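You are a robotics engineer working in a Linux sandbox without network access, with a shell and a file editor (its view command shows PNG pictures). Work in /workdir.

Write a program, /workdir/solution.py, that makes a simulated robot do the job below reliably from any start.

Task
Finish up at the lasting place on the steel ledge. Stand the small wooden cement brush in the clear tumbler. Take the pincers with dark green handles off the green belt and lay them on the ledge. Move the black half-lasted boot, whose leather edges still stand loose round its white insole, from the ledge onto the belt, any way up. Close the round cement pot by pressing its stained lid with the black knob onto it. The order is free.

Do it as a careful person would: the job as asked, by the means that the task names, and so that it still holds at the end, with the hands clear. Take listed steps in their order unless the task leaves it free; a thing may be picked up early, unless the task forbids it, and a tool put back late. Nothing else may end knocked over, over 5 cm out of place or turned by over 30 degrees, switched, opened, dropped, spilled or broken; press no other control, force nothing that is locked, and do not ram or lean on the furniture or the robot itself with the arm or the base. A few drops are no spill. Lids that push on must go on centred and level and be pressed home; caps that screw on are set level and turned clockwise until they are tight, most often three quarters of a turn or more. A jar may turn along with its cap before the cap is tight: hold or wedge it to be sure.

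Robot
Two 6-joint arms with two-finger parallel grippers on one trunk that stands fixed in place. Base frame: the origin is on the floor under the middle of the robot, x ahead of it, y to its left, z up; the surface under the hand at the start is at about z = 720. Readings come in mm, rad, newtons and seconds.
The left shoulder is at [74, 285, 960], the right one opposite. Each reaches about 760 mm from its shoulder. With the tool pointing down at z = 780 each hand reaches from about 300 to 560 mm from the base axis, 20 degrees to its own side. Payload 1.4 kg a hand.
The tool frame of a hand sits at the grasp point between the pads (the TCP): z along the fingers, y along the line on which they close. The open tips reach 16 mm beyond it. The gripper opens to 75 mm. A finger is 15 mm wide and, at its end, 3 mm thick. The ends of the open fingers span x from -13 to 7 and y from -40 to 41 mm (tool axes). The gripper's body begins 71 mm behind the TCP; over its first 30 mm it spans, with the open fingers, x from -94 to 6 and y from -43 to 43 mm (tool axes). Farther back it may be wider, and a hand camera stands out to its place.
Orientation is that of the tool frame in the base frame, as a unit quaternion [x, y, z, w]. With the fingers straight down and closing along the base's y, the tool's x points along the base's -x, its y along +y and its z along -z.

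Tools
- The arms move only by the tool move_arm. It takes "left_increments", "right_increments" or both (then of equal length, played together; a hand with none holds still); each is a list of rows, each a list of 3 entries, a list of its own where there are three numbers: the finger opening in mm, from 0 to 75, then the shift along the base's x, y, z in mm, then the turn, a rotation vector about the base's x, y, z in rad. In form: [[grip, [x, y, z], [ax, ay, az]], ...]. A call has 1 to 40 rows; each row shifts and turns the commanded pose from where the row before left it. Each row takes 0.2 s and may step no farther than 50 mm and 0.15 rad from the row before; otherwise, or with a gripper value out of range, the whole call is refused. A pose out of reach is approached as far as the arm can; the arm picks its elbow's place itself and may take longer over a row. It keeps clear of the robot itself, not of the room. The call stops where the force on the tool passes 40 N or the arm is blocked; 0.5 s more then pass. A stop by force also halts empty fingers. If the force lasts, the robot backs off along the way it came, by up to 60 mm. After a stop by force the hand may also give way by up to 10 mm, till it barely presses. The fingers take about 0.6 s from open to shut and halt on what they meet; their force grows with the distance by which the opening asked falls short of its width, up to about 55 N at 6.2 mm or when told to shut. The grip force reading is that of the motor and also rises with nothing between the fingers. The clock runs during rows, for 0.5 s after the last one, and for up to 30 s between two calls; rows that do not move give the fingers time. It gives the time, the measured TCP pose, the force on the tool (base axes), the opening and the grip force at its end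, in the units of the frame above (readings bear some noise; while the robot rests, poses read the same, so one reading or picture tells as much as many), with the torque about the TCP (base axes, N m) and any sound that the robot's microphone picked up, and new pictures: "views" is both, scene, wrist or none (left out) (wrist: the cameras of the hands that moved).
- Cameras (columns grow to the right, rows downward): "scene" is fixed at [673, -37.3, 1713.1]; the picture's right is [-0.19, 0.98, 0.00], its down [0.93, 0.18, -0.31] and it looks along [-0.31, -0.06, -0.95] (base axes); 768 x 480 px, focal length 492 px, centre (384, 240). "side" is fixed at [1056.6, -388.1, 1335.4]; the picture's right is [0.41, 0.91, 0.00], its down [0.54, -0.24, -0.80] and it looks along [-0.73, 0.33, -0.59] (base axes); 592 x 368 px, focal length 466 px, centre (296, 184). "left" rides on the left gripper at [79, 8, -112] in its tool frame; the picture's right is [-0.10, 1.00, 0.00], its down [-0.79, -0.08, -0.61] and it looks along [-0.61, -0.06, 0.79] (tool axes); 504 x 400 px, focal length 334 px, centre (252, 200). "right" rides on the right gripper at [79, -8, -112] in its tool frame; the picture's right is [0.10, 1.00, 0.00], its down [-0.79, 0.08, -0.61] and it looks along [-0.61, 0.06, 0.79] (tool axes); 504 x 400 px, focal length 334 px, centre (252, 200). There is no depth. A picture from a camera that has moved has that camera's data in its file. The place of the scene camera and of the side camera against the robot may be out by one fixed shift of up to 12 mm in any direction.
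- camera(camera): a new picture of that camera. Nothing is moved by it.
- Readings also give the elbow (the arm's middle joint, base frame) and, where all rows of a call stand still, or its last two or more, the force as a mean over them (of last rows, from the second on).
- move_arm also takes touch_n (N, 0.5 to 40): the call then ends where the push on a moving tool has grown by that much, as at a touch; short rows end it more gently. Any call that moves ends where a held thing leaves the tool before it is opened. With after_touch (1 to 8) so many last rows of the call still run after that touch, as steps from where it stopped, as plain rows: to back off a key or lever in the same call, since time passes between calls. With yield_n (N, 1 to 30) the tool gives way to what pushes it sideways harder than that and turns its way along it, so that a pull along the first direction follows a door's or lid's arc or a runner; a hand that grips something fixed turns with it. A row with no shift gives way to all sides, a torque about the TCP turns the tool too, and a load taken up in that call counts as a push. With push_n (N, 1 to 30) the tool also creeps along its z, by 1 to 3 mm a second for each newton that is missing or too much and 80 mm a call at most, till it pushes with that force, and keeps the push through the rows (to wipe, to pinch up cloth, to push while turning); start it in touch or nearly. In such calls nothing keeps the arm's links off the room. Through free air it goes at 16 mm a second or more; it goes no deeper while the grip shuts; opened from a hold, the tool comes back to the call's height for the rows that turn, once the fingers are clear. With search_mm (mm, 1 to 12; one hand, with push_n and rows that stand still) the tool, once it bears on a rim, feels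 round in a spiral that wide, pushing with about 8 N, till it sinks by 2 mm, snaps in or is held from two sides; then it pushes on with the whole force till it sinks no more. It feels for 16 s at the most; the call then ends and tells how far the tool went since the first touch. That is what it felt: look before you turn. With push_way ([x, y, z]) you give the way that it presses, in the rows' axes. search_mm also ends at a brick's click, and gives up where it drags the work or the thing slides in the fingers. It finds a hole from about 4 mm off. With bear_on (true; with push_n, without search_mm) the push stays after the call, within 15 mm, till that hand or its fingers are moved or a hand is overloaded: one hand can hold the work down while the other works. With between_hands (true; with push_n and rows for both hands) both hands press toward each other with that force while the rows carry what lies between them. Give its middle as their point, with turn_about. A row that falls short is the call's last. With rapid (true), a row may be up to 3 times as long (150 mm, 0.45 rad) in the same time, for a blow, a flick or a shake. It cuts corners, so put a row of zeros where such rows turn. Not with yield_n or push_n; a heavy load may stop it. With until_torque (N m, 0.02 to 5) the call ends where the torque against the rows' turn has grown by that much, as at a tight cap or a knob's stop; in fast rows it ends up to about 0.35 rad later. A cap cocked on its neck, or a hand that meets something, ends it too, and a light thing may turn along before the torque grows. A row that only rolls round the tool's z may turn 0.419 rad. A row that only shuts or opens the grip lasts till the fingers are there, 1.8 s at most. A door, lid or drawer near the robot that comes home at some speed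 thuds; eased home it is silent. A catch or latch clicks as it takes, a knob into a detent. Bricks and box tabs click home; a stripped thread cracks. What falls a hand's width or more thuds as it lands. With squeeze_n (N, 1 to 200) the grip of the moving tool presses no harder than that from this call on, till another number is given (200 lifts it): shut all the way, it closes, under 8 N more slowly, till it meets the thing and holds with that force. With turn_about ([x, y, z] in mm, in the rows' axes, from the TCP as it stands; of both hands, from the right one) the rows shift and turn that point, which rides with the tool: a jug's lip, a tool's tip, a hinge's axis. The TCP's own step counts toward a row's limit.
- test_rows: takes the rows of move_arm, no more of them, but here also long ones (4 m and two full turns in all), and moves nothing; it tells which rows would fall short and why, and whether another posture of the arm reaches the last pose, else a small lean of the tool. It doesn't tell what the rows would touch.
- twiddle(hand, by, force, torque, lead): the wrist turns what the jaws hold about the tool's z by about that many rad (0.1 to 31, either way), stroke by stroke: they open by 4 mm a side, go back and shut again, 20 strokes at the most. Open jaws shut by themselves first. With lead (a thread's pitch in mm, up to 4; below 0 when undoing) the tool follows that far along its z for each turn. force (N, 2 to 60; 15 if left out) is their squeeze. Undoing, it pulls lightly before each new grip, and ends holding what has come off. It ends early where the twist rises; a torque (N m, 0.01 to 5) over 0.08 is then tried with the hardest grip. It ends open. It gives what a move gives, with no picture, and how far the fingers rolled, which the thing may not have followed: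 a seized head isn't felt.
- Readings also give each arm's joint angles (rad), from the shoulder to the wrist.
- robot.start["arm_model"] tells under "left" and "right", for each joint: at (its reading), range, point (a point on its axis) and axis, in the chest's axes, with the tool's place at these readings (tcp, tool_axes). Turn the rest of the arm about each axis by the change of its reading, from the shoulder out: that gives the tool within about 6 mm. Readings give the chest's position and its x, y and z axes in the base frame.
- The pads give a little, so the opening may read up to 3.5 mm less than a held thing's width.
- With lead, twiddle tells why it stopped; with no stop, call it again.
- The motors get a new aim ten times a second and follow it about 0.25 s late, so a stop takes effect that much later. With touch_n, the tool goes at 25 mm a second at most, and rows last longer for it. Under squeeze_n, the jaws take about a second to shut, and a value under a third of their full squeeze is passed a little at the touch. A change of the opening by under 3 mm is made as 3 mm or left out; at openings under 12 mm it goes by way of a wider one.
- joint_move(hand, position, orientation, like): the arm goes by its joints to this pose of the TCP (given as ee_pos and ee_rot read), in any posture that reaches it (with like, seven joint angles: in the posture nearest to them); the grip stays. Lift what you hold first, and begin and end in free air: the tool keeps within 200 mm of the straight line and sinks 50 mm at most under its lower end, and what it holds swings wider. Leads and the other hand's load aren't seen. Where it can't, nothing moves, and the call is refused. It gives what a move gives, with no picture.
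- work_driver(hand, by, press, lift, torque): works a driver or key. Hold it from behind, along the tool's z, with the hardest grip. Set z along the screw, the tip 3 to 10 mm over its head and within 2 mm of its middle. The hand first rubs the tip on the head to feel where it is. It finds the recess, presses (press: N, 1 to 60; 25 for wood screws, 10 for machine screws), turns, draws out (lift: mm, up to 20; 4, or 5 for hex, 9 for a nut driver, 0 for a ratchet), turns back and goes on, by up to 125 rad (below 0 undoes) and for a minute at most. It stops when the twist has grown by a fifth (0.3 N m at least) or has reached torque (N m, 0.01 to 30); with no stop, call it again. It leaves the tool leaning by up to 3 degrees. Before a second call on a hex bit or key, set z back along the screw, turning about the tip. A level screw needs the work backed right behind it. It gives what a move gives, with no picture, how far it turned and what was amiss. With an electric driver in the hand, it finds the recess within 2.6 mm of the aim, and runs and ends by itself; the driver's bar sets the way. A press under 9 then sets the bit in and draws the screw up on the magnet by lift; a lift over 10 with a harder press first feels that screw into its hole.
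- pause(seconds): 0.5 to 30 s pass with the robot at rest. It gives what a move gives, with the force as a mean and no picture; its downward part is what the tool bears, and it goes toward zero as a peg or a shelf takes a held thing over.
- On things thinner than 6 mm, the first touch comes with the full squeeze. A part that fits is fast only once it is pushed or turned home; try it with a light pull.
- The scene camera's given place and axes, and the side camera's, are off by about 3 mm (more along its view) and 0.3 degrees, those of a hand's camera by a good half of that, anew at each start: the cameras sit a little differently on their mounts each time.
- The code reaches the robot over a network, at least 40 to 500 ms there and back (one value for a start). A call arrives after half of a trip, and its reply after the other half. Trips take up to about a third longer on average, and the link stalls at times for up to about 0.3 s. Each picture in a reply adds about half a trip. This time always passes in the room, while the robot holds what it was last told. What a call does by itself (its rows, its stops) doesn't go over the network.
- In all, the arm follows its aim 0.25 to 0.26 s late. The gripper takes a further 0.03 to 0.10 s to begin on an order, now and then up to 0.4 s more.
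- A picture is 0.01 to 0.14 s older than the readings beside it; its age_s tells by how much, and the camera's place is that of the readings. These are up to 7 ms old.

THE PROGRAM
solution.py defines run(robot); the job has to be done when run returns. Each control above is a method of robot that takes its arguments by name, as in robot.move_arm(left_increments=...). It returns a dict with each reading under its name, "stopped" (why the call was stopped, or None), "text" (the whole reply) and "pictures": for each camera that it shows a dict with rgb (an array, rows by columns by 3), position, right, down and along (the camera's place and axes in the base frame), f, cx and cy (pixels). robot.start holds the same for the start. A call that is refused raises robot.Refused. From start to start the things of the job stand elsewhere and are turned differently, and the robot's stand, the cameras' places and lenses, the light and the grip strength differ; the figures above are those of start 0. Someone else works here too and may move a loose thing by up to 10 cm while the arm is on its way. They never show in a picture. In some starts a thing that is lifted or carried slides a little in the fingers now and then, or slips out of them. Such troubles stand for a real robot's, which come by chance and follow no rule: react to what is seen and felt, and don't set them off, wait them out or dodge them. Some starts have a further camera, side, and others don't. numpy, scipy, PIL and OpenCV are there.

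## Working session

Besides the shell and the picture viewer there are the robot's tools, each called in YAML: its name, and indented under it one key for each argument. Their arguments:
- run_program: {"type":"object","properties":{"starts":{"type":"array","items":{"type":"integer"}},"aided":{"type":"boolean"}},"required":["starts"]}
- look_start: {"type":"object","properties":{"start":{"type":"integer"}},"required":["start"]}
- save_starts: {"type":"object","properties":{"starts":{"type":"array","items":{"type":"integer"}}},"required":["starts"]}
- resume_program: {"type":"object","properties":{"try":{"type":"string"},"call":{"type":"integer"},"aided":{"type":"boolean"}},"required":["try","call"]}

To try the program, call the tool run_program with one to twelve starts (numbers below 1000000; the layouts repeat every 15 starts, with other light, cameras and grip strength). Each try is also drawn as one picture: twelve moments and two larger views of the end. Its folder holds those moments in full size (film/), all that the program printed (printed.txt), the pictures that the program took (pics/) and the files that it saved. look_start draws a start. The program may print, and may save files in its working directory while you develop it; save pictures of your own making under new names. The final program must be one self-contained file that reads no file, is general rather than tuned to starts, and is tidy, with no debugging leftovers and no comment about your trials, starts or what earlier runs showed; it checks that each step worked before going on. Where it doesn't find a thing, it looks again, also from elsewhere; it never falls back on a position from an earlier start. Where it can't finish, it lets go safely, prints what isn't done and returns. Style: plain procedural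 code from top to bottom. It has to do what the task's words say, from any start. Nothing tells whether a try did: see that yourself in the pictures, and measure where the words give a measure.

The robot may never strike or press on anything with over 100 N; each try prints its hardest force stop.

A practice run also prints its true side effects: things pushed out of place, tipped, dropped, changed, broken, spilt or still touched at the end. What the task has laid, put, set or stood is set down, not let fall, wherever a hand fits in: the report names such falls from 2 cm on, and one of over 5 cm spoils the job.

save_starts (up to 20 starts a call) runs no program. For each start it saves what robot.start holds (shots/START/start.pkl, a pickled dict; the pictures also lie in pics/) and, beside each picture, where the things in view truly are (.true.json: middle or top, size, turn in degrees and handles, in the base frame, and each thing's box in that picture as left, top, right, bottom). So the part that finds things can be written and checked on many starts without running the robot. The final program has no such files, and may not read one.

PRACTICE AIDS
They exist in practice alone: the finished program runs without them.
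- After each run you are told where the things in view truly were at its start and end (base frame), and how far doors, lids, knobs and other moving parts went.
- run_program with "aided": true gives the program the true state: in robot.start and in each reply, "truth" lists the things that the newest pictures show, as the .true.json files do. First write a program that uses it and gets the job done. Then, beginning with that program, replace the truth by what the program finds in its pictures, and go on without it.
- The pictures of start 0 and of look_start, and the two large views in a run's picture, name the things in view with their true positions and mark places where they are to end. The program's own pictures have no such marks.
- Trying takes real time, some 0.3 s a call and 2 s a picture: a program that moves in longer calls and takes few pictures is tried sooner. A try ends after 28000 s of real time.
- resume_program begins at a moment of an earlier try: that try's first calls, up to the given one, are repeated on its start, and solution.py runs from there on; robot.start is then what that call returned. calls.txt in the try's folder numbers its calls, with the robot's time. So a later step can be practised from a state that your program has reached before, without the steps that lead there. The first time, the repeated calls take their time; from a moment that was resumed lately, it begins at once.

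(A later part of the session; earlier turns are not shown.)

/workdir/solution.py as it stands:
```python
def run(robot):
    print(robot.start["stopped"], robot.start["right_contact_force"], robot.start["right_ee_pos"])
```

View /tmp/m0.png

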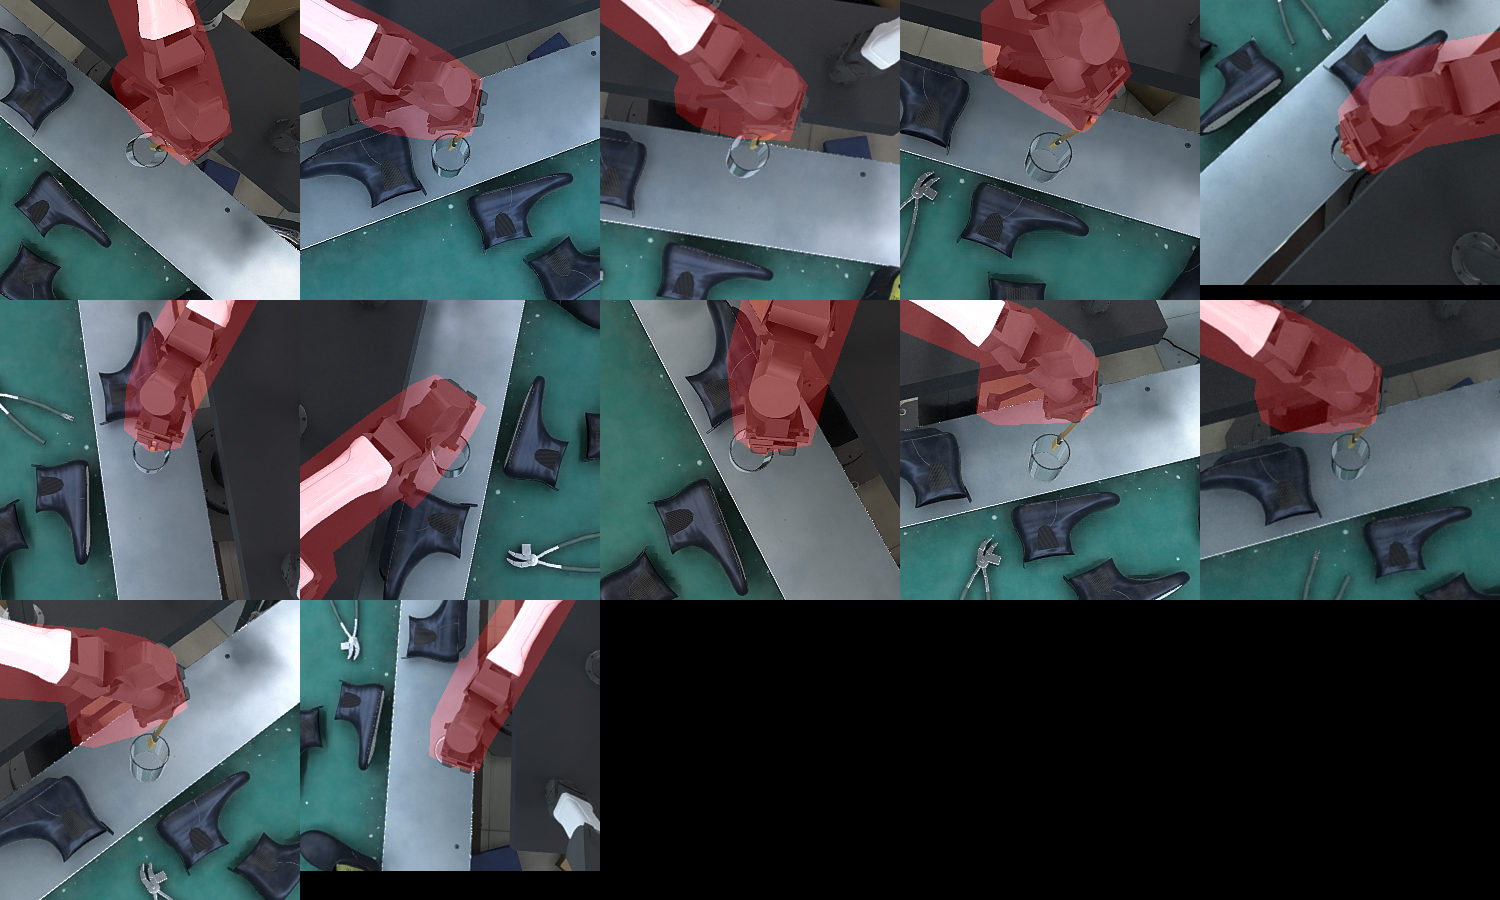

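```bash
cd /workdir/dev; ls; cat mk.sh; wc -l p*.py; cat p1_core.py
```

```text
cl.py
dbg.py
dump.py
ed.py
jl.py
mk.sh
mkdata.py
mks.py
nt.sh
off.py
old
p1_core.py
p2_calib.py
p3_see.py
p4_plan.py
p5_task.py
p6_jobs.py
sh.py
t1.py
t10.py
t11.py
t12.py
t13.py
t14.py
t15.py
t16.py
t17.py
t2.py
t3.py
t4.py
t5.py
t6.py
t7.py
t8.py
t9.py
t_plan.py
t_scene.py
t_seq.py
x_bal.py
x_body.py
x_cal.py
x_lid.py
x_s.py
cd /workdir/dev
if [ "$1" = final ]; then cat p[0-9]_*.py | grep -v '^ *probe(' > ../solution.py; else cat p[0-9]_*.py dbg.py $1 > ../solution.py; fi
python -m py_compile ../solution.py
  291 p1_core.py
  182 p2_calib.py
  212 p3_see.py
  134 p4_plan.py
  402 p5_task.py
  385 p6_jobs.py
 1606 total
from itertools import product

import cv2
import numpy as np
from scipy.optimize import least_squares, minimize
from scipy.spatial.transform import Rotation

BELT_Z = 716.0
LEDGE_Z = 720.0
LEDGE_WIDTH = 223.0
POT_RIM_Z = 782.0
TUMBLER_RIM_Z = 812.0
TUMBLER_FLOOR_Z = 732.0
TRIES = 10
UP = np.array([0.0, 0.0, 1.0])
DOWN = np.diag([-1.0, 1.0, -1.0])
JOINTS = [0, 1, 3, 4, 5, 6]
# Likely size of an arm's errors: joint zeros, tool turn and shift, base shift, sag of three joints, give at a stretch.
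ERROR_SPREAD = np.r_[np.radians([0.7, 1, 2, 5, 2, 3]), np.radians([0.3] * 3), [2] * 3, [15] * 3,
                     np.radians([1, 1.5, 2]), 4, 6]
# Corners of a finger, in tool axes from its pad.
FINGER = np.array([(4, -2, 18), (4, 6, 18), (-15, -2, 18), (7, -2, -66), (7, 32, -66), (7, 30, -45), (-55, -2, -66)])

# Outlines from above, in mm: (stuff, stroke width or 0 for a polygon, points).
# The brush's x runs to its bristles, the boot's to its toe, the pincers' from their balance point to their jaws.
BRUSH = [("wood", 0, [(-85, -4.5), (37, -4.5), (37, 4.5), (-85, 4.5)]),
         ("steel", 0, [(37, -8), (57, -8), (57, 8), (37, 8)]),
         ("wood", 0, [(57, -9), (85, -9), (85, 9), (57, 9)])]
BOOT = [("bulk", 0, [(44, 0), (37, -14), (0, -19), (-198, -19), (-203, 10), (-191, 70), (-191, 124), (-76, 124),
                      (-82, 85), (-76, 62), (-62, 48), (-38, 33), (-10, 23), (33, 15)]),
        ("steel", 0, [(-12, -18), (-20, -38), (-168, -38), (-175, -18)])]
TOE = [(5, -22), (28, -19), (42, -13), (48, -1), (45, 9), (36, 16), (12, 21), (-10, 26), (-34, 34)]


def pincers_shape(spread, flip):
    """The pincers with their handles spread by an angle; flip -1 turns them over."""
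    parts = [("steel", 6, 1, [(-10, -5), (-55, -15)]), ("handle", 10, 1, [(-60, -16), (-108, -22), (-162, -21)]),
             ("steel", 9, 1, [(-168, -21), (-184, -20)]),
             ("steel", 6, -1, [(-10, 5), (-55, 15)]), ("handle", 10, -1, [(-60, 16), (-106, 21), (-158, 21)]),
             ("steel", 22, 0, [(0, 0), (22, 0)]), ("steel", 20, 0, [(26, -2), (44, -14)]),
             ("steel", 0, 0, [(-1, -12), (18, -15), (15, -37), (-4, -34)])]
    shape = []
    for stuff, width, side, points in parts:
        c, s = np.cos(side * spread / 2), np.sin(side * spread / 2)
        shape.append((stuff, width, np.array(points) @ [[c, s], [-s, c]] * [1, flip] + [62, 0]))
    return shape


SHAPES = {"brush": [BRUSH], "boot": [BOOT],
          "pincers": [pincers_shape(0.057 * notch, flip) for flip in (1, -1) for notch in range(8)]}
RING_RADIUS = {"lid": 45.8, "pot": 40.5, "tumbler": 38.8}
POT_EDGES = [(38.8, 1), (41.6, 0)]
LID_EDGES = [(46.0, 0)]
LID_HEIGHT = 12.0  # of its flat top; the knob's head is centred KNOB_HEIGHT above that
KNOB_HEIGHT = 17.0
LID_SINK = 7.0  # how far its skirt goes down over the pot
# How high over the bench the point lies that stands for a thing's place.
PLACE_HEIGHT = {"lid": LID_HEIGHT, "brush": 4.5, "pincers": 10.0, "boot": 40.0}
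# From how far back along the fingers a thing is looked at, twice, before it is taken.
STANDOFFS = {"lid": (90, 35), "brush": (90, 35), "pincers": (90, 35), "boot": (125, 70)}
# The least and the most of a ring's inside that each kind of stuff may cover.
ENCLOSED = {"lid": {"brown": (0.1, 0.7), "black": (0.0, 0.4)}, "pot": {"black": (0.7, 1.0)},
            "tumbler": {"brown": (0.0, 0.35), "black": (0.0, 0.75)}}


# ---------------------------------------------------------------- geometry

def turn(vector):
    return cv2.Rodrigues(np.array(vector, float))[0]


def turn_of(matrix):
    return Rotation.from_matrix(matrix).as_rotvec()


def about_z(angle):
    return turn([0.0, 0.0, angle])


def heading(angle):
    return np.array([np.cos(angle), np.sin(angle), 0.0])


def wrap(angle):
    return (angle + np.pi) % (2 * np.pi) - np.pi


def attitude(yaw, out=0.0, side=0.0, roll=0.0):
    """Tool pointing down, rolled, then leaning to the left of and out along the heading yaw."""
    return about_z(yaw) @ turn([0, -out, 0]) @ turn([side, 0, 0]) @ about_z(roll) @ DOWN


# ---------------------------------------------------------------- arm model

def make_arm(start, hand):
    model = start["arm_model"][hand]
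    chest = np.array(start["chest position"])
    axes = np.array(model["axis"], float)[JOINTS]
    arm = {"hand": hand,
           "at": np.array(model["at"])[JOINTS],
           "range": np.array(model["range"])[JOINTS],
           "points": np.array(model["point"])[JOINTS] + chest,
           "axes": axes / np.linalg.norm(axes, axis=1)[:, None],
           "tcp": np.array(model["tcp"]) + chest,
           "tool": Rotation.from_matrix(np.array(model["tool_axes"]).T).as_matrix(),
           "error": np.zeros(len(ERROR_SPREAD)), "sightings": [], "grip": 75.0, "load": np.zeros((0, 3)),
           "snaps": 0, "adrift": False}
    take_readings(arm, start)
    arm["aim"] = arm["read"]
    return arm


def forward(arm, q, error=None):
    """TCP, tool axes, joint points and joint axes: as read, or with the errors as they truly are."""
    rot, shift, points, axes = np.eye(3), np.zeros(3), [], []
    if error is not None:
        lean = np.cumsum(q[1:4])
        levers = np.array([0.66, 0.63, 0.35]) * np.sin(lean - [0, 0.24, 0])
        q, shift = q + error[:6], error[12:15]
        q[1:4] += error[15:18] * np.cumsum(levers[::-1])[::-1]
    for point, axis, angle in zip(arm["points"], arm["axes"], q - arm["at"]):
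        points.append(rot @ point + shift)
        axes.append(rot @ axis)
        step = turn(axis * angle)
        shift = shift + rot @ (point - step @ point)
        rot = rot @ step
    tcp, tool = rot @ arm["tcp"] + shift, rot @ arm["tool"]
    if error is not None:
        give = (heading(q[0]) * (error[18] - 150 * error[3]) + UP * error[19]) * np.exp((0.5 - q[2]) / 0.45)
        tcp, tool = tcp + tool @ error[9:12] + give, tool @ turn(error[6:9])
    return tcp, tool, np.array(points), np.array(axes)


def inverse(arm, p, rot, q, error, margin=0.04):
    """Joint angles near q that reach the pose, or None."""
    low, high = arm["range"][:, 0] + margin, arm["range"][:, 1] - margin
    low[2], high[2] = 0.33 + 2.5 * margin, 2.68 - margin  # the elbow neither stretches nor folds all the way
    last = np.inf
    for i in range(40):
        p_now, rot_now, points, axes = forward(arm, q, error)
        miss = np.r_[p - p_now, 200 * cv2.Rodrigues(rot @ rot_now.T)[0].ravel()]
        size = np.linalg.norm(miss)
        if size < 0.05:
            return q
        if i > 6 and size > 0.98 * last:
            break
        last = size
        jac = np.c_[np.cross(axes, p_now - points), 200 * axes].T
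        step = np.linalg.solve(jac.T @ jac + 10 * np.eye(6), jac.T @ miss)
        q = np.clip(q + step * min(1.0, 0.5 / np.abs(step).max()), low, high)
    return None


def bearing_of(arm, point):
    """The direction in which a point lies from the arm's foot."""
    return np.arctan2(*(point - arm["points"][0])[1::-1])


def reach(arm, p, rot, margin=0.1):
    """Joint angles for a true pose, in the elbow-up posture, or None."""
    swing = bearing_of(arm, p - 240 * rot[:, 2] - 44 * rot[:, 0]) * arm["axes"][0, 2]
    return inverse(arm, np.array(p, float), rot, np.array([swing, 0.6, 1.5, 0.8, 1.57, 0.0]), arm["error"], margin)


def take_readings(arm, reply):
    hand = arm["hand"]
    arm["read"] = (np.array(reply[hand + "_ee_pos"]), Rotation.from_quat(reply[hand + "_ee_rot"]).as_matrix())
    rough = np.array(reply[hand + "_joint angles"])[JOINTS]
    fine = inverse(arm, *arm["read"], rough, None, -0.1)
    arm["q"] = rough if fine is None else fine
    arm["width"] = reply[hand + "_width"]
    arm["force"] = np.array(reply[hand + "_contact_force"])
    arm["snaps"] += "snap" in str(reply.get("heard"))


def where(arm):
    """The true TCP and tool axes."""
    return forward(arm, arm["q"], arm["error"])[:2]


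# ---------------------------------------------------------------- moving

class Trouble(Exception):
    """A step cannot go on as planned."""


def play(robot, arm, poses, may_stop=False, **options):
    """Run the commanded pose through the given poses (in the readings' terms), one a row."""
    rows, (p, rot) = [], arm["aim"]
    for p_next, rot_next in poses:
        shift, twist = p_next - p, turn_of(rot_next @ rot.T)
        parts = int(max(np.linalg.norm(shift) / 48, np.linalg.norm(twist) / 0.145)) + 1
        rows += [[float(arm["grip"]), (shift / parts).tolist(), (twist / parts).tolist()]] * parts
        p, rot = p_next, rot_next
    for first in range(0, len(rows), 40):
        reply = robot.move_arm(**{arm["hand"] + "_increments": rows[first:first + 40]}, **options)
        take_readings(arm, reply)
        if reply["stopped"]:
            break
    astray = np.linalg.norm(p - arm["read"][0]) > 60 or np.linalg.norm(turn_of(rot @ arm["read"][1].T)) > 0.2
    arm["aim"] = arm["read"] if reply["stopped"] or astray else (p, rot)
    arm["adrift"] = not reply["stopped"] and (astray or arm["adrift"])
    if reply["stopped"] and not may_stop:
        raise Trouble("the arm stopped: " + str(reply["stopped"]))
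    return reply


def reset_command(robot, arm):
    """Where rows fell short the commanded pose is not known; set it to the measured one."""
    p, rot = arm["read"]
    try:
        reply = robot.joint_move(hand=arm["hand"], position=p.tolist(), like=np.insert(arm["q"], 2, 0).tolist(),
                                 orientation=Rotation.from_matrix(rot).as_quat().tolist())
        take_readings(arm, reply)
    except robot.Refused as refusal:
        print("Trouble in resetting the arm's command: %s" % refusal)
    arm["aim"], arm["adrift"] = (p, rot), False


def line(arm, q, p, rot, step):
    """Joint angles along the straight way from q to a true pose, or None."""
    p0, rot0 = forward(arm, q, arm["error"])[:2]
    twist = turn_of(rot @ rot0.T)
    count = int(max(np.linalg.norm(p - p0), 280 * np.linalg.norm(twist)) / step) + 1
    path = []
    for share in np.arange(1, count + 1) / count:
        q = inverse(arm, p0 + share * (p - p0), turn(share * twist) @ rot0, q, arm["error"])
        if q is None:
            return None
        path.append(q)
    return path


def follow(robot, arm, path, keep_lead=False, **options):
    """Move through joint angles; keep_lead keeps the command's present lead over the reading."""
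    lead, lead_rot = np.zeros(3), np.eye(3)
    if keep_lead:
        lead, lead_rot = arm["aim"][0] - arm["read"][0], arm["aim"][1] @ arm["read"][1].T
    poses = [forward(arm, q)[:2] for q in path]
    return play(robot, arm, [(p + lead, lead_rot @ rot) for p, rot in poses], **options)


def go(robot, arm, p, rot, step=15.0, keep_lead=True, **options):
    """Move straight to a true pose."""
    path = line(arm, arm["q"], np.array(p, float), rot, step)
    if path is None:
        raise Trouble("a pose is out of reach")
    return follow(robot, arm, path, keep_lead, **options)


def bears(arm):
    """Whether the tool, or what it holds, presses on something below."""
    return arm["force"][2] > 8


def settle(robot, arm, p, rot, within=1.0, tries=5):
    """Work the joints' friction off until the tool rests at the pose, or meets something."""
    for _ in range(tries):
        p_now, rot_now = where(arm)
        if max(np.linalg.norm(p - p_now), np.linalg.norm(turn_of(rot @ rot_now.T)) / 0.012) < within or bears(arm):
            break
        go(robot, arm, p, rot)


def nudge(robot, arm, shift, rows=3, **options):
    """Shift the command, whether or not the tool can follow."""
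    p, rot = arm["aim"]
    return play(robot, arm, [(p + np.multiply(shift, row / rows), rot) for row in range(1, rows + 1)], **options)


def touch_down(robot, arm, z):
    """Lead the tool down till it bears on the bench, which it should meet at the height z."""
    for _ in range(7):
        if where(arm)[0][2] < z - 7 or bears(arm):
            break
        nudge(robot, arm, -4 * UP, 2)


def ease_off(robot, arm):
    """Draw the command back until the tool hardly presses."""
    for _ in range(4):
        if arm["force"][2] < 5:
            break
        p, rot = arm["read"]
        lead, twist = arm["aim"][0] - p, turn_of(arm["aim"][1] @ rot.T)
        play(robot, arm, [(p + share * lead, turn(share * twist) @ rot) for share in (0.7, 0.45, 0.2)], may_stop=True)


def grip(robot, arm, opening, rows=4):
    arm["grip"] = opening
    play(robot, arm, [arm["aim"]] * rows, may_stop=True)
```

```bash
cd /workdir/dev; cat p5_task.py
```

```text
# ---------------------------------------------------------------- getting ready

PARKED = {"left": (np.array([170.0, 560.0, 980.0]), attitude(1.1)),
          "right": (np.array([200.0, -560.0, 980.0]), attitude(-1.0))}
# Poses from which the hand's camera sees much of the belt, with the arm in many postures.
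CALIBRATION_POSES = [((450, -320, 920), (0, 0.25)), ((430, -260, 890), (0.1, 0.3, 0, 0.3)),
                     ((580, -300, 890), (0, 0.75)), ((590, -330, 880), (0, 0.8, 0, 1.4)),
                     ((540, -330, 850), (0, 0.45, 0, 1.2)), ((530, -330, 890), (0, 0.02)),
                     ((350, -370, 890), (-0.1, 0.25)), ((520, -60, 900), (0.6, 0.8, 0, -1.4)),
                     ((400, -100, 900), (0.6, 0.25, 0, -1.0)), ((420, -330, 930), (0, 0.1)),
                     ((560, -200, 930), (0.2, 0.2))]


def look(robot, arm):
    take_readings(arm, robot.pause(seconds=0.5))
    return hand_view(robot, arm)


def look_from(robot, arm, pose, heights):
    """The hand's view from a pose, or from wherever the hand got to on its way there."""
    try:
        travel(robot, arm, *pose, heights)
    except Trouble as trouble:
        print("Trouble in going for a look: %s" % trouble)
    return look(robot, arm)


def get_ready(robot, site):
    """Park both arms, find the ledge, and learn where the right hand truly is from the belt's grain."""
    arm, unknown = site["arm"], np.full(MAP_GRID[3:], 870, np.float32)
    for each in (make_arm(robot.start, "left"), arm):
        travel(robot, each, *PARKED[each["hand"]], unknown)
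    scene = scene_view(robot, 3)
    site["edge"], site["chart"] = find_ledge_edge(scene), belt_grain(scene)
    take_stock(site, scene)
    heights = height_map(site, margin=30) + 25
    for point, angles in CALIBRATION_POSES * 2:
        pose = (np.array(point, float), attitude(*angles))
        if len(arm["sightings"]) < 9 and feasible(arm, [pose], heights, 75):
            sight_belt(arm, look_from(robot, arm, pose, heights), site["chart"])
    if len(arm["sightings"]) < 3:
        raise Trouble("the hand's camera cannot be matched to the belt")


def park(robot, site):
    """Take the arm out of the scene camera's way; from a cramped place it first rises."""
    arm = site["arm"]
    for _ in range(3):
        try:
            travel(robot, arm, *PARKED["right"], height_map(site))
            break
        except Trouble:
            nudge(robot, arm, 50 * UP, 4, may_stop=True)
    if np.linalg.norm(arm["aim"][0] - arm["read"][0]) > 20 or arm["adrift"]:
        reset_command(robot, arm)


# ---------------------------------------------------------------- taking stock

NAMES = ("pot", "lid", "tumbler", "brush", "pincers", "boot")


def on_ledge(site, points, margin):
    across = past_edge(site["edge"], points)
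    return (across < -margin) & (across > margin - LEDGE_WIDTH)


def lies_on_ledge(site, thing):
    return on_ledge(site, outline(thing), 0).all()


def recognise(site, view, things):
    """Add what a view shows, of the things not yet found, to things."""
    edge, last = site["edge"], site["last"]
    bench = np.array([np.polyval(edge, -150) + 90, -150.0, 0.0])

    def ring(name, z, admit):
        return find_round(view, edge, name, bench, 510, z, admit)

    def standing(places):
        return on_ledge(site, places, 20)

    def keep(name, found, least, **facts):
        if found["score"] > least:
            things.setdefault(name, dict(found, **facts))

    if "pot" not in things or "lid" not in things:
        pot = ring("pot", POT_RIM_Z, standing)
        loose = ring("lid", BELT_Z + LID_HEIGHT + 1, lambda places: past_edge(edge, places) > -LEDGE_WIDTH)
        capping = ring("lid", POT_RIM_Z + LID_HEIGHT - LID_SINK / 2, standing)
        if capping["score"] > loose["score"] - 0.1 and pot["score"] < 0.5 and "pot" not in things:
            keep("lid", capping, 0.35, radius=46, top=815.0, on_pot=True)
            keep("pot", capping, 0.35, radius=42, top=POT_RIM_Z, at=at_height(capping["at"][None], POT_RIM_Z)[0])
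        else:
            keep("lid", loose, 0.45, radius=46, top=755.0, on_pot=False)
            keep("pot", pot, 0.45, radius=42, top=POT_RIM_Z)
    if "tumbler" not in things:
        pot_at = things["pot"]["at"] if "pot" in things else np.zeros(3)
        found = ring("tumbler", TUMBLER_RIM_Z,
                     lambda places: standing(places) & (np.linalg.norm((places - pot_at)[..., :2], axis=-1) > 75))
        keep("tumbler", found, 0.42, radius=40, top=TUMBLER_RIM_Z)
    if "brush" not in things and "tumbler" in things:
        found = find_standing_brush(view, edge, things["tumbler"]["at"])
        keep("brush", found, 0.55, radius=55, top=905.0, yaw=0.0, at=(found["at"] + things["tumbler"]["at"]) / 2)
    if "brush" not in things:
        keep("brush", find_flat(view, edge, "brush", bench, 440), 0.22, top=730.0)
    if "pincers" not in things and "pincers" in last:
        found = find_flat(view, edge, "pincers", last["pincers"]["at"], 40, last["pincers"]["yaw"], 0.6)
        keep("pincers", found, 0.5, top=739.0)
    if "pincers" not in things:
        keep("pincers", find_flat(view, edge, "pincers", bench, 420), 0.42, top=739.0)
    if "boot" not in things:
        near = last["boot"]["at"] if "boot" in last else bench - [230, 80, 0]
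        found = find_flat(view, edge, "boot", near, 135 if "boot" in last else 170)
        keep("boot", found, 0.45, top=803.0)


def take_stock(site, scene):
    site["things"] = {}
    recognise(site, scene, site["things"])
    site["strangers"] = map_strangers(scene, site["edge"], site["things"])
    site["last"].update(site["things"])


def hover_pose(arm, point, heights, height):
    """A pose from which the hand's camera looks down on a point."""
    for margin, out, back in product((0.25, 0.1), np.arange(0.0, 1.0, 0.1), (height, height + 60)):
        rot = attitude(bearing_of(arm, point), out)
        pose = (point - back * rot[:, 2], rot)
        if feasible(arm, [pose], heights + 20, 75, margin):
            return pose
    return None


def survey(robot, site):
    """With the arm out of the way, find all things; look for missing ones with the hand's camera."""
    arm = site["arm"]
    park(robot, site)
    scene = scene_view(robot, 2)
    take_stock(site, scene)
    spots = [site["last"][name]["at"] for name in NAMES if name in site["last"] and name not in site["things"]]
    spots += [[np.polyval(site["edge"], y) + x, y, LEDGE_Z] for x, y in product((-130, 40, 190), (-450, -270, -90, 90))]
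    for spot in spots:
        if len(site["things"]) == len(NAMES):
            break
        heights = np.maximum(height_map(site), 815)
        pose = hover_pose(arm, np.array([spot[0], spot[1], 770.0]), heights, 160)
        if pose:
            recognise(site, look_from(robot, arm, pose, heights), site["things"])
    site["strangers"] = map_strangers(scene, site["edge"], site["things"])
    site["last"].update(site["things"])


def check_place(site, view, name, slack):
    """Refine a thing's place from a close view; it must lie within slack of where it was."""
    thing, least = site["things"][name], 0.2 if name == "pincers" else 0.35
    if name == "boot":
        found = find_toe(view, thing, slack + 10)
    elif "shape" in thing:
        found = find_flat(view, site["edge"], name, thing["at"], slack + 25, thing["yaw"], 0.1, [thing["shape"]])
    else:
        found = find_round(view, site["edge"], name, thing["at"], slack + 15, thing["at"][2])
    shift = np.linalg.norm((found["at"] - thing["at"])[:2])
    if name in ("brush", "pincers"):  # a slanting view tells little about the distance along it
        sight = (thing["at"] - view["at"]) / (view["at"] - thing["at"])[2] * [1, 1, 0]
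        slant = np.linalg.norm(sight) + 1e-6
        found["at"] -= np.clip(slant - 0.6, 0, 1) * sight * ((found["at"] - thing["at"]) @ sight) / slant ** 2
        shift = max(shift - 20, np.linalg.norm((found["at"] - thing["at"])[:2]))
    probe('check %s %s %.2f/%.2f' % (name, (found["at"] - thing["at"])[:2], found["score"], found["seen"]), None, site, None)
    if found["score"] < least * max(found["seen"], 0.12) or shift > slack:
        raise Trouble("the %s cannot be seen where expected" % name)
    if name == "pot":
        found["at"] = fit_ring(view, found["at"], np.eye(3), POT_EDGES, [1, 1, 1, 0, 0])[0]
    if name == "lid":
        found["at"] = fit_ring(view, found["at"], np.eye(3), LID_EDGES, [1, 1, 1] + [thing["on_pot"]] * 2)[0]
    thing.update(at=found["at"], yaw=found["yaw"])
    return thing


def look_at(robot, site, name):
    """Refine a thing's place from where the hand is; far out on the belt, the hand's own place too."""
    arm = site["arm"]
    view = look(robot, arm)
    if name == "pincers":
        sight_belt(arm, view, site["chart"])
    check_place(site, place_view(view, arm), name, 42 if name == "pot" else 28)


def inspect(robot, site, name):
    """Confirm a thing's place from above."""
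    arm, thing, heights = site["arm"], site["things"][name], height_map(site)
    pose = hover_pose(arm, thing["at"], heights, 100)
    if not pose:
        raise Trouble("the %s cannot be looked at" % name)
    travel(robot, arm, *pose, heights)
    look_at(robot, site, name)


# ---------------------------------------------------------------- picking up and setting down

PAD = np.array([-5.0, 0.0, 9.0])


def grasps(point, opening, twists, outs, sides, floor=None, margin=0.1):
    """Ways to take a point (in the thing's frame), the most upright first; with floor, the tips reach down to it."""
    tips = np.array([(x, y * (opening / 2 + 3), 16) for x in (-8, 3) for y in (1, -1)])
    ways = []
    for twist, out, side in product(twists, outs, sides):
        rot = about_z(twist) @ turn([side, 0, 0]) @ attitude(0, out)
        tcp = np.array(point, float) - rot @ PAD
        if floor is not None:
            tcp[2] = floor - (tips @ rot.T)[:, 2].min()
        skew = abs(wrap(2 * (twist - twists[0])) / 2)
        ways.append({"tcp": tcp, "rot": rot, "opening": opening, "touch": floor is not None, "margin": margin,
                     "cost": abs(out - outs[0]) + 2.5 * abs(side) + 1.5 * skew})
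    return sorted(ways, key=lambda way: way["cost"])


def grasp_pose(thing, way, back=0.0, up=0.0):
    """The tool's pose for a grasp, drawn back along the fingers or raised."""
    spin = about_z(thing["yaw"])
    return thing["at"] + spin @ (way["tcp"] - back * way["rot"][:, 2]) + up * UP, spin @ way["rot"]


def graspable(site, at, yaw, way, back, heights, margin=0.1):
    """Whether a thing lying at a place could be taken in this way, coming from back along the fingers."""
    poses = [grasp_pose({"at": at, "yaw": yaw}, way, distance) for distance in (0, back)]
    return feasible(site["arm"], poses, heights, way["opening"], margin)


def usable(site, name, ways, rise):
    """Those ways to grasp a thing, and raise it, for which there is reach and room."""
    thing, heights = site["things"][name], height_map(site, name, 5)
    for way in ways:
        poses = [grasp_pose(thing, way, back, up) for back, up in ((0, 0), (STANDOFFS[name][0], 0), (0, rise))]
        barred = any(np.abs(poses[0][1] - rot).max() < 0.04 for rot in site["barred"])
        if not barred and feasible(site["arm"], poses, heights, way["opening"], way["margin"]):
            yield way


def take_hold(robot, site, name, way):
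    """From close above, go down round a thing and shut the fingers."""
    arm, thing = site["arm"], site["things"][name]
    go(robot, arm, *grasp_pose(thing, way, back=12), step=8, touch_n=20)
    settle(robot, arm, *grasp_pose(thing, way, back=12), within=2.5 if way["touch"] else 1.5, tries=3)
    p, rot = grasp_pose(thing, way)
    go(robot, arm, p, rot, step=4)
    if way["touch"]:
        touch_down(robot, arm, p[2])
    else:
        settle(robot, arm, p, rot, within=1.5, tries=2)
    probe('down %s' % (where(arm)[0] - p), robot, site, None)
    short = where(arm)[0][2] - p[2]
    if short > (site["touch"] + 6 if way["touch"] else 9):
        site["barred"].append(rot)
        site["touch"] += 2
        raise Trouble("the fingers do not get down round the %s" % name)
    if way["touch"]:
        site["touch"] = short
    grip(robot, arm, 0, 6)
    probe('shut %.1f' % arm["width"], None, site, None)


def pick(robot, site, name, way, widths):
    """Come down on a thing, looking at it on the way, and take it; widths: what the fingers then should read."""
    arm, thing = site["arm"], site["things"][name]
    high, low = STANDOFFS[name]
    arm["grip"] = way["opening"]
    travel(robot, arm, *grasp_pose(thing, way, back=high), height_map(site))
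    look_at(robot, site, name)
    go(robot, arm, *grasp_pose(thing, way, back=low))
    settle(robot, arm, *grasp_pose(thing, way, back=low), within=2.5, tries=2)
    check_place(site, look(robot, arm), name, 20)
    take_hold(robot, site, name, way)
    for shift in (7, 14):
        if name == "pincers" and 26 < arm["width"] < widths[0] + 3.5:  # on the bare shanks, short of the sleeves
            grip(robot, arm, way["opening"])
            take_hold(robot, site, name, dict(way, tcp=way["tcp"] - [shift, 0, 0]))
    p, rot = where(arm)
    arm["load"] = (at_height(outline(thing), thing["at"][2] - PLACE_HEIGHT[name]) - p) @ rot
    site["held"] = {"name": name, "thing": site["things"].pop(name), "way": way, "widths": widths, "pose": (p, rot)}
    check_grip(site)


def check_grip(site):
    held = site["held"]
    if not held["widths"][0] < site["arm"]["width"] < held["widths"][1]:
        raise Trouble("the fingers do not hold the %s as they should" % held["name"])


def raise_load(robot, site, rise):
    """Lift what has just been taken; at the end of the arm's reach, slantwise."""
    arm, (p, rot) = site["arm"], site["held"]["pose"]
    goals = [p + rise * UP - inward * heading(arm["q"][0]) for inward in (0, 10, 25, -10)]
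    goal = next((goal for goal in goals if line(arm, arm["q"], goal, rot, 7)), goals[0])
    go(robot, arm, goal, rot, step=7, keep_lead=False)
    settle(robot, arm, goal, rot, within=6, tries=2)
    check_grip(site)


def held_pose(site, at, yaw, up=0.0):
    """The tool's pose that brings the held thing to a place and yaw."""
    thing, (p, rot) = site["held"]["thing"], site["held"]["pose"]
    spin = about_z(yaw - thing["yaw"])
    return at + spin @ (p - thing["at"]) + up * UP, spin @ rot


def back_off(robot, arm, distance):
    """Draw the hand back along its fingers, as far of the distance as it can go."""
    p, rot = where(arm)
    for share, way in product((1.0, 0.6, 0.3), (-rot[:, 2], UP)):
        if line(arm, arm["q"], p + share * distance * way, rot, 12):
            go(robot, arm, p + share * distance * way, rot, step=12, keep_lead=False, may_stop=True)
            return


def release(robot, site, opening, at=None, yaw=None):
    """Open the fingers and draw back; the thing is then taken to lie at the given place."""
    arm, held = site["arm"], site["held"]
    ease_off(robot, arm)
    grip(robot, arm, opening)
    site["held"], arm["load"] = None, np.zeros((0, 3))
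    if at is not None:
        site["things"][held["name"]] = site["last"][held["name"]] = dict(held["thing"], at=at, yaw=yaw)
    back_off(robot, arm, STANDOFFS[held["name"]][0])


def set_down(robot, site, at, yaw):
    """From just above, lower the held thing till it rests at a place, and let go."""
    arm = site["arm"]
    go(robot, arm, *held_pose(site, at, yaw, 10), step=6)
    settle(robot, arm, *held_pose(site, at, yaw, 10), within=3, tries=2)
    if not bears(arm):
        go(robot, arm, *held_pose(site, at, yaw, -4), step=3, may_stop=True)
    site["fallen"].discard(site["held"]["name"])
    release(robot, site, min(site["held"]["way"]["opening"], arm["width"] + 24), at, yaw)


def free_places(site, name, middles, yaws, fits, heights):
    """Places and yaws at which a thing's footprint is free and fits(points) holds all over it."""
    local = outline(dict(site["things"][name], at=np.zeros(3), yaw=0.0))[::3]
    local = np.vstack([local, local * 0.5])
    for yaw in yaws:
        points = middles[:, None] + local @ about_z(yaw).T
        good = np.all(fits(points) & (height_under(heights, points) <= LEDGE_Z), 1)
        for middle in middles[good]:
            yield np.array([*middle[:2], floor_at(site["edge"], middle) + PLACE_HEIGHT[name]]), yaw


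def carry(robot, site, name, ways, widths, places, rise=45):
    """Move a thing to the best of the places, given as (cost, place, yaw), that goes with a grasp."""
    arm, thing, heights = site["arm"], site["things"][name], height_map(site, name)
    places = sorted(places, key=lambda place: place[0])
    for way in usable(site, name, ways, rise):
        p, rot = grasp_pose(thing, way)
        laden = dict(arm, width=widths[1], grip=0, load=(at_height(outline(thing), BELT_Z) - p) @ rot)
        start, options = reach(arm, p + rise * UP, rot), []
        for cost, at, yaw in places:
            poses = [grasp_pose({"at": at, "yaw": yaw}, way, *offset) for offset in ((0, rise), (0, 0), (60, 0))]
            if len(options) < 25 and feasible(arm, poses, heights, way["opening"], way["margin"]):
                options.append((cost + 700 * route(laden, start, reach(arm, *poses[0]), heights, 30)[1], at, yaw))
        cost, at, yaw = min(options, key=lambda option: option[0], default=(np.inf, None, None))
        if cost < np.inf:
            pick(robot, site, name, way, widths)
            raise_load(robot, site, rise)
            travel(robot, arm, *held_pose(site, at, yaw, rise), heights)
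            check_grip(site)
            set_down(robot, site, at, yaw)
            return True
    return False


def bench_places(site, across, along):
    return np.array([(np.polyval(site["edge"], y) + x, y, 0.0) for x, y in product(across, along)])


def put_back(robot, site):
    arm, held = site["arm"], site["held"]
    at, yaw = held["thing"]["at"], held["thing"]["yaw"]
    if np.linalg.norm(where(arm)[0] - held["pose"][0]) > 65:
        travel(robot, arm, *held_pose(site, at, yaw, 45), height_map(site))
    set_down(robot, site, at, yaw)


def let_go_safely(robot, site):
    """After trouble: put back what is still held, or else lower it where it is, and get the hand clear."""
    arm, held = site["arm"], site["held"]
    if held and arm["width"] > 3 and held["name"] != "boot":
        try:
            put_back(robot, site)
        except Trouble as trouble:
            print("Trouble in putting the %s back: %s" % (held["name"], trouble))
    if site["held"]:
        site["fallen"].add(held["name"])
        drop = where(arm)[0][2] - held["pose"][0][2] + 4
        if arm["width"] > 3 and drop > 0:
            nudge(robot, arm, -drop * UP, int(drop / 4) + 1, may_stop=True, touch_n=15)
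        release(robot, site, held["way"]["opening"])
    else:
        back_off(robot, arm, 50)
```

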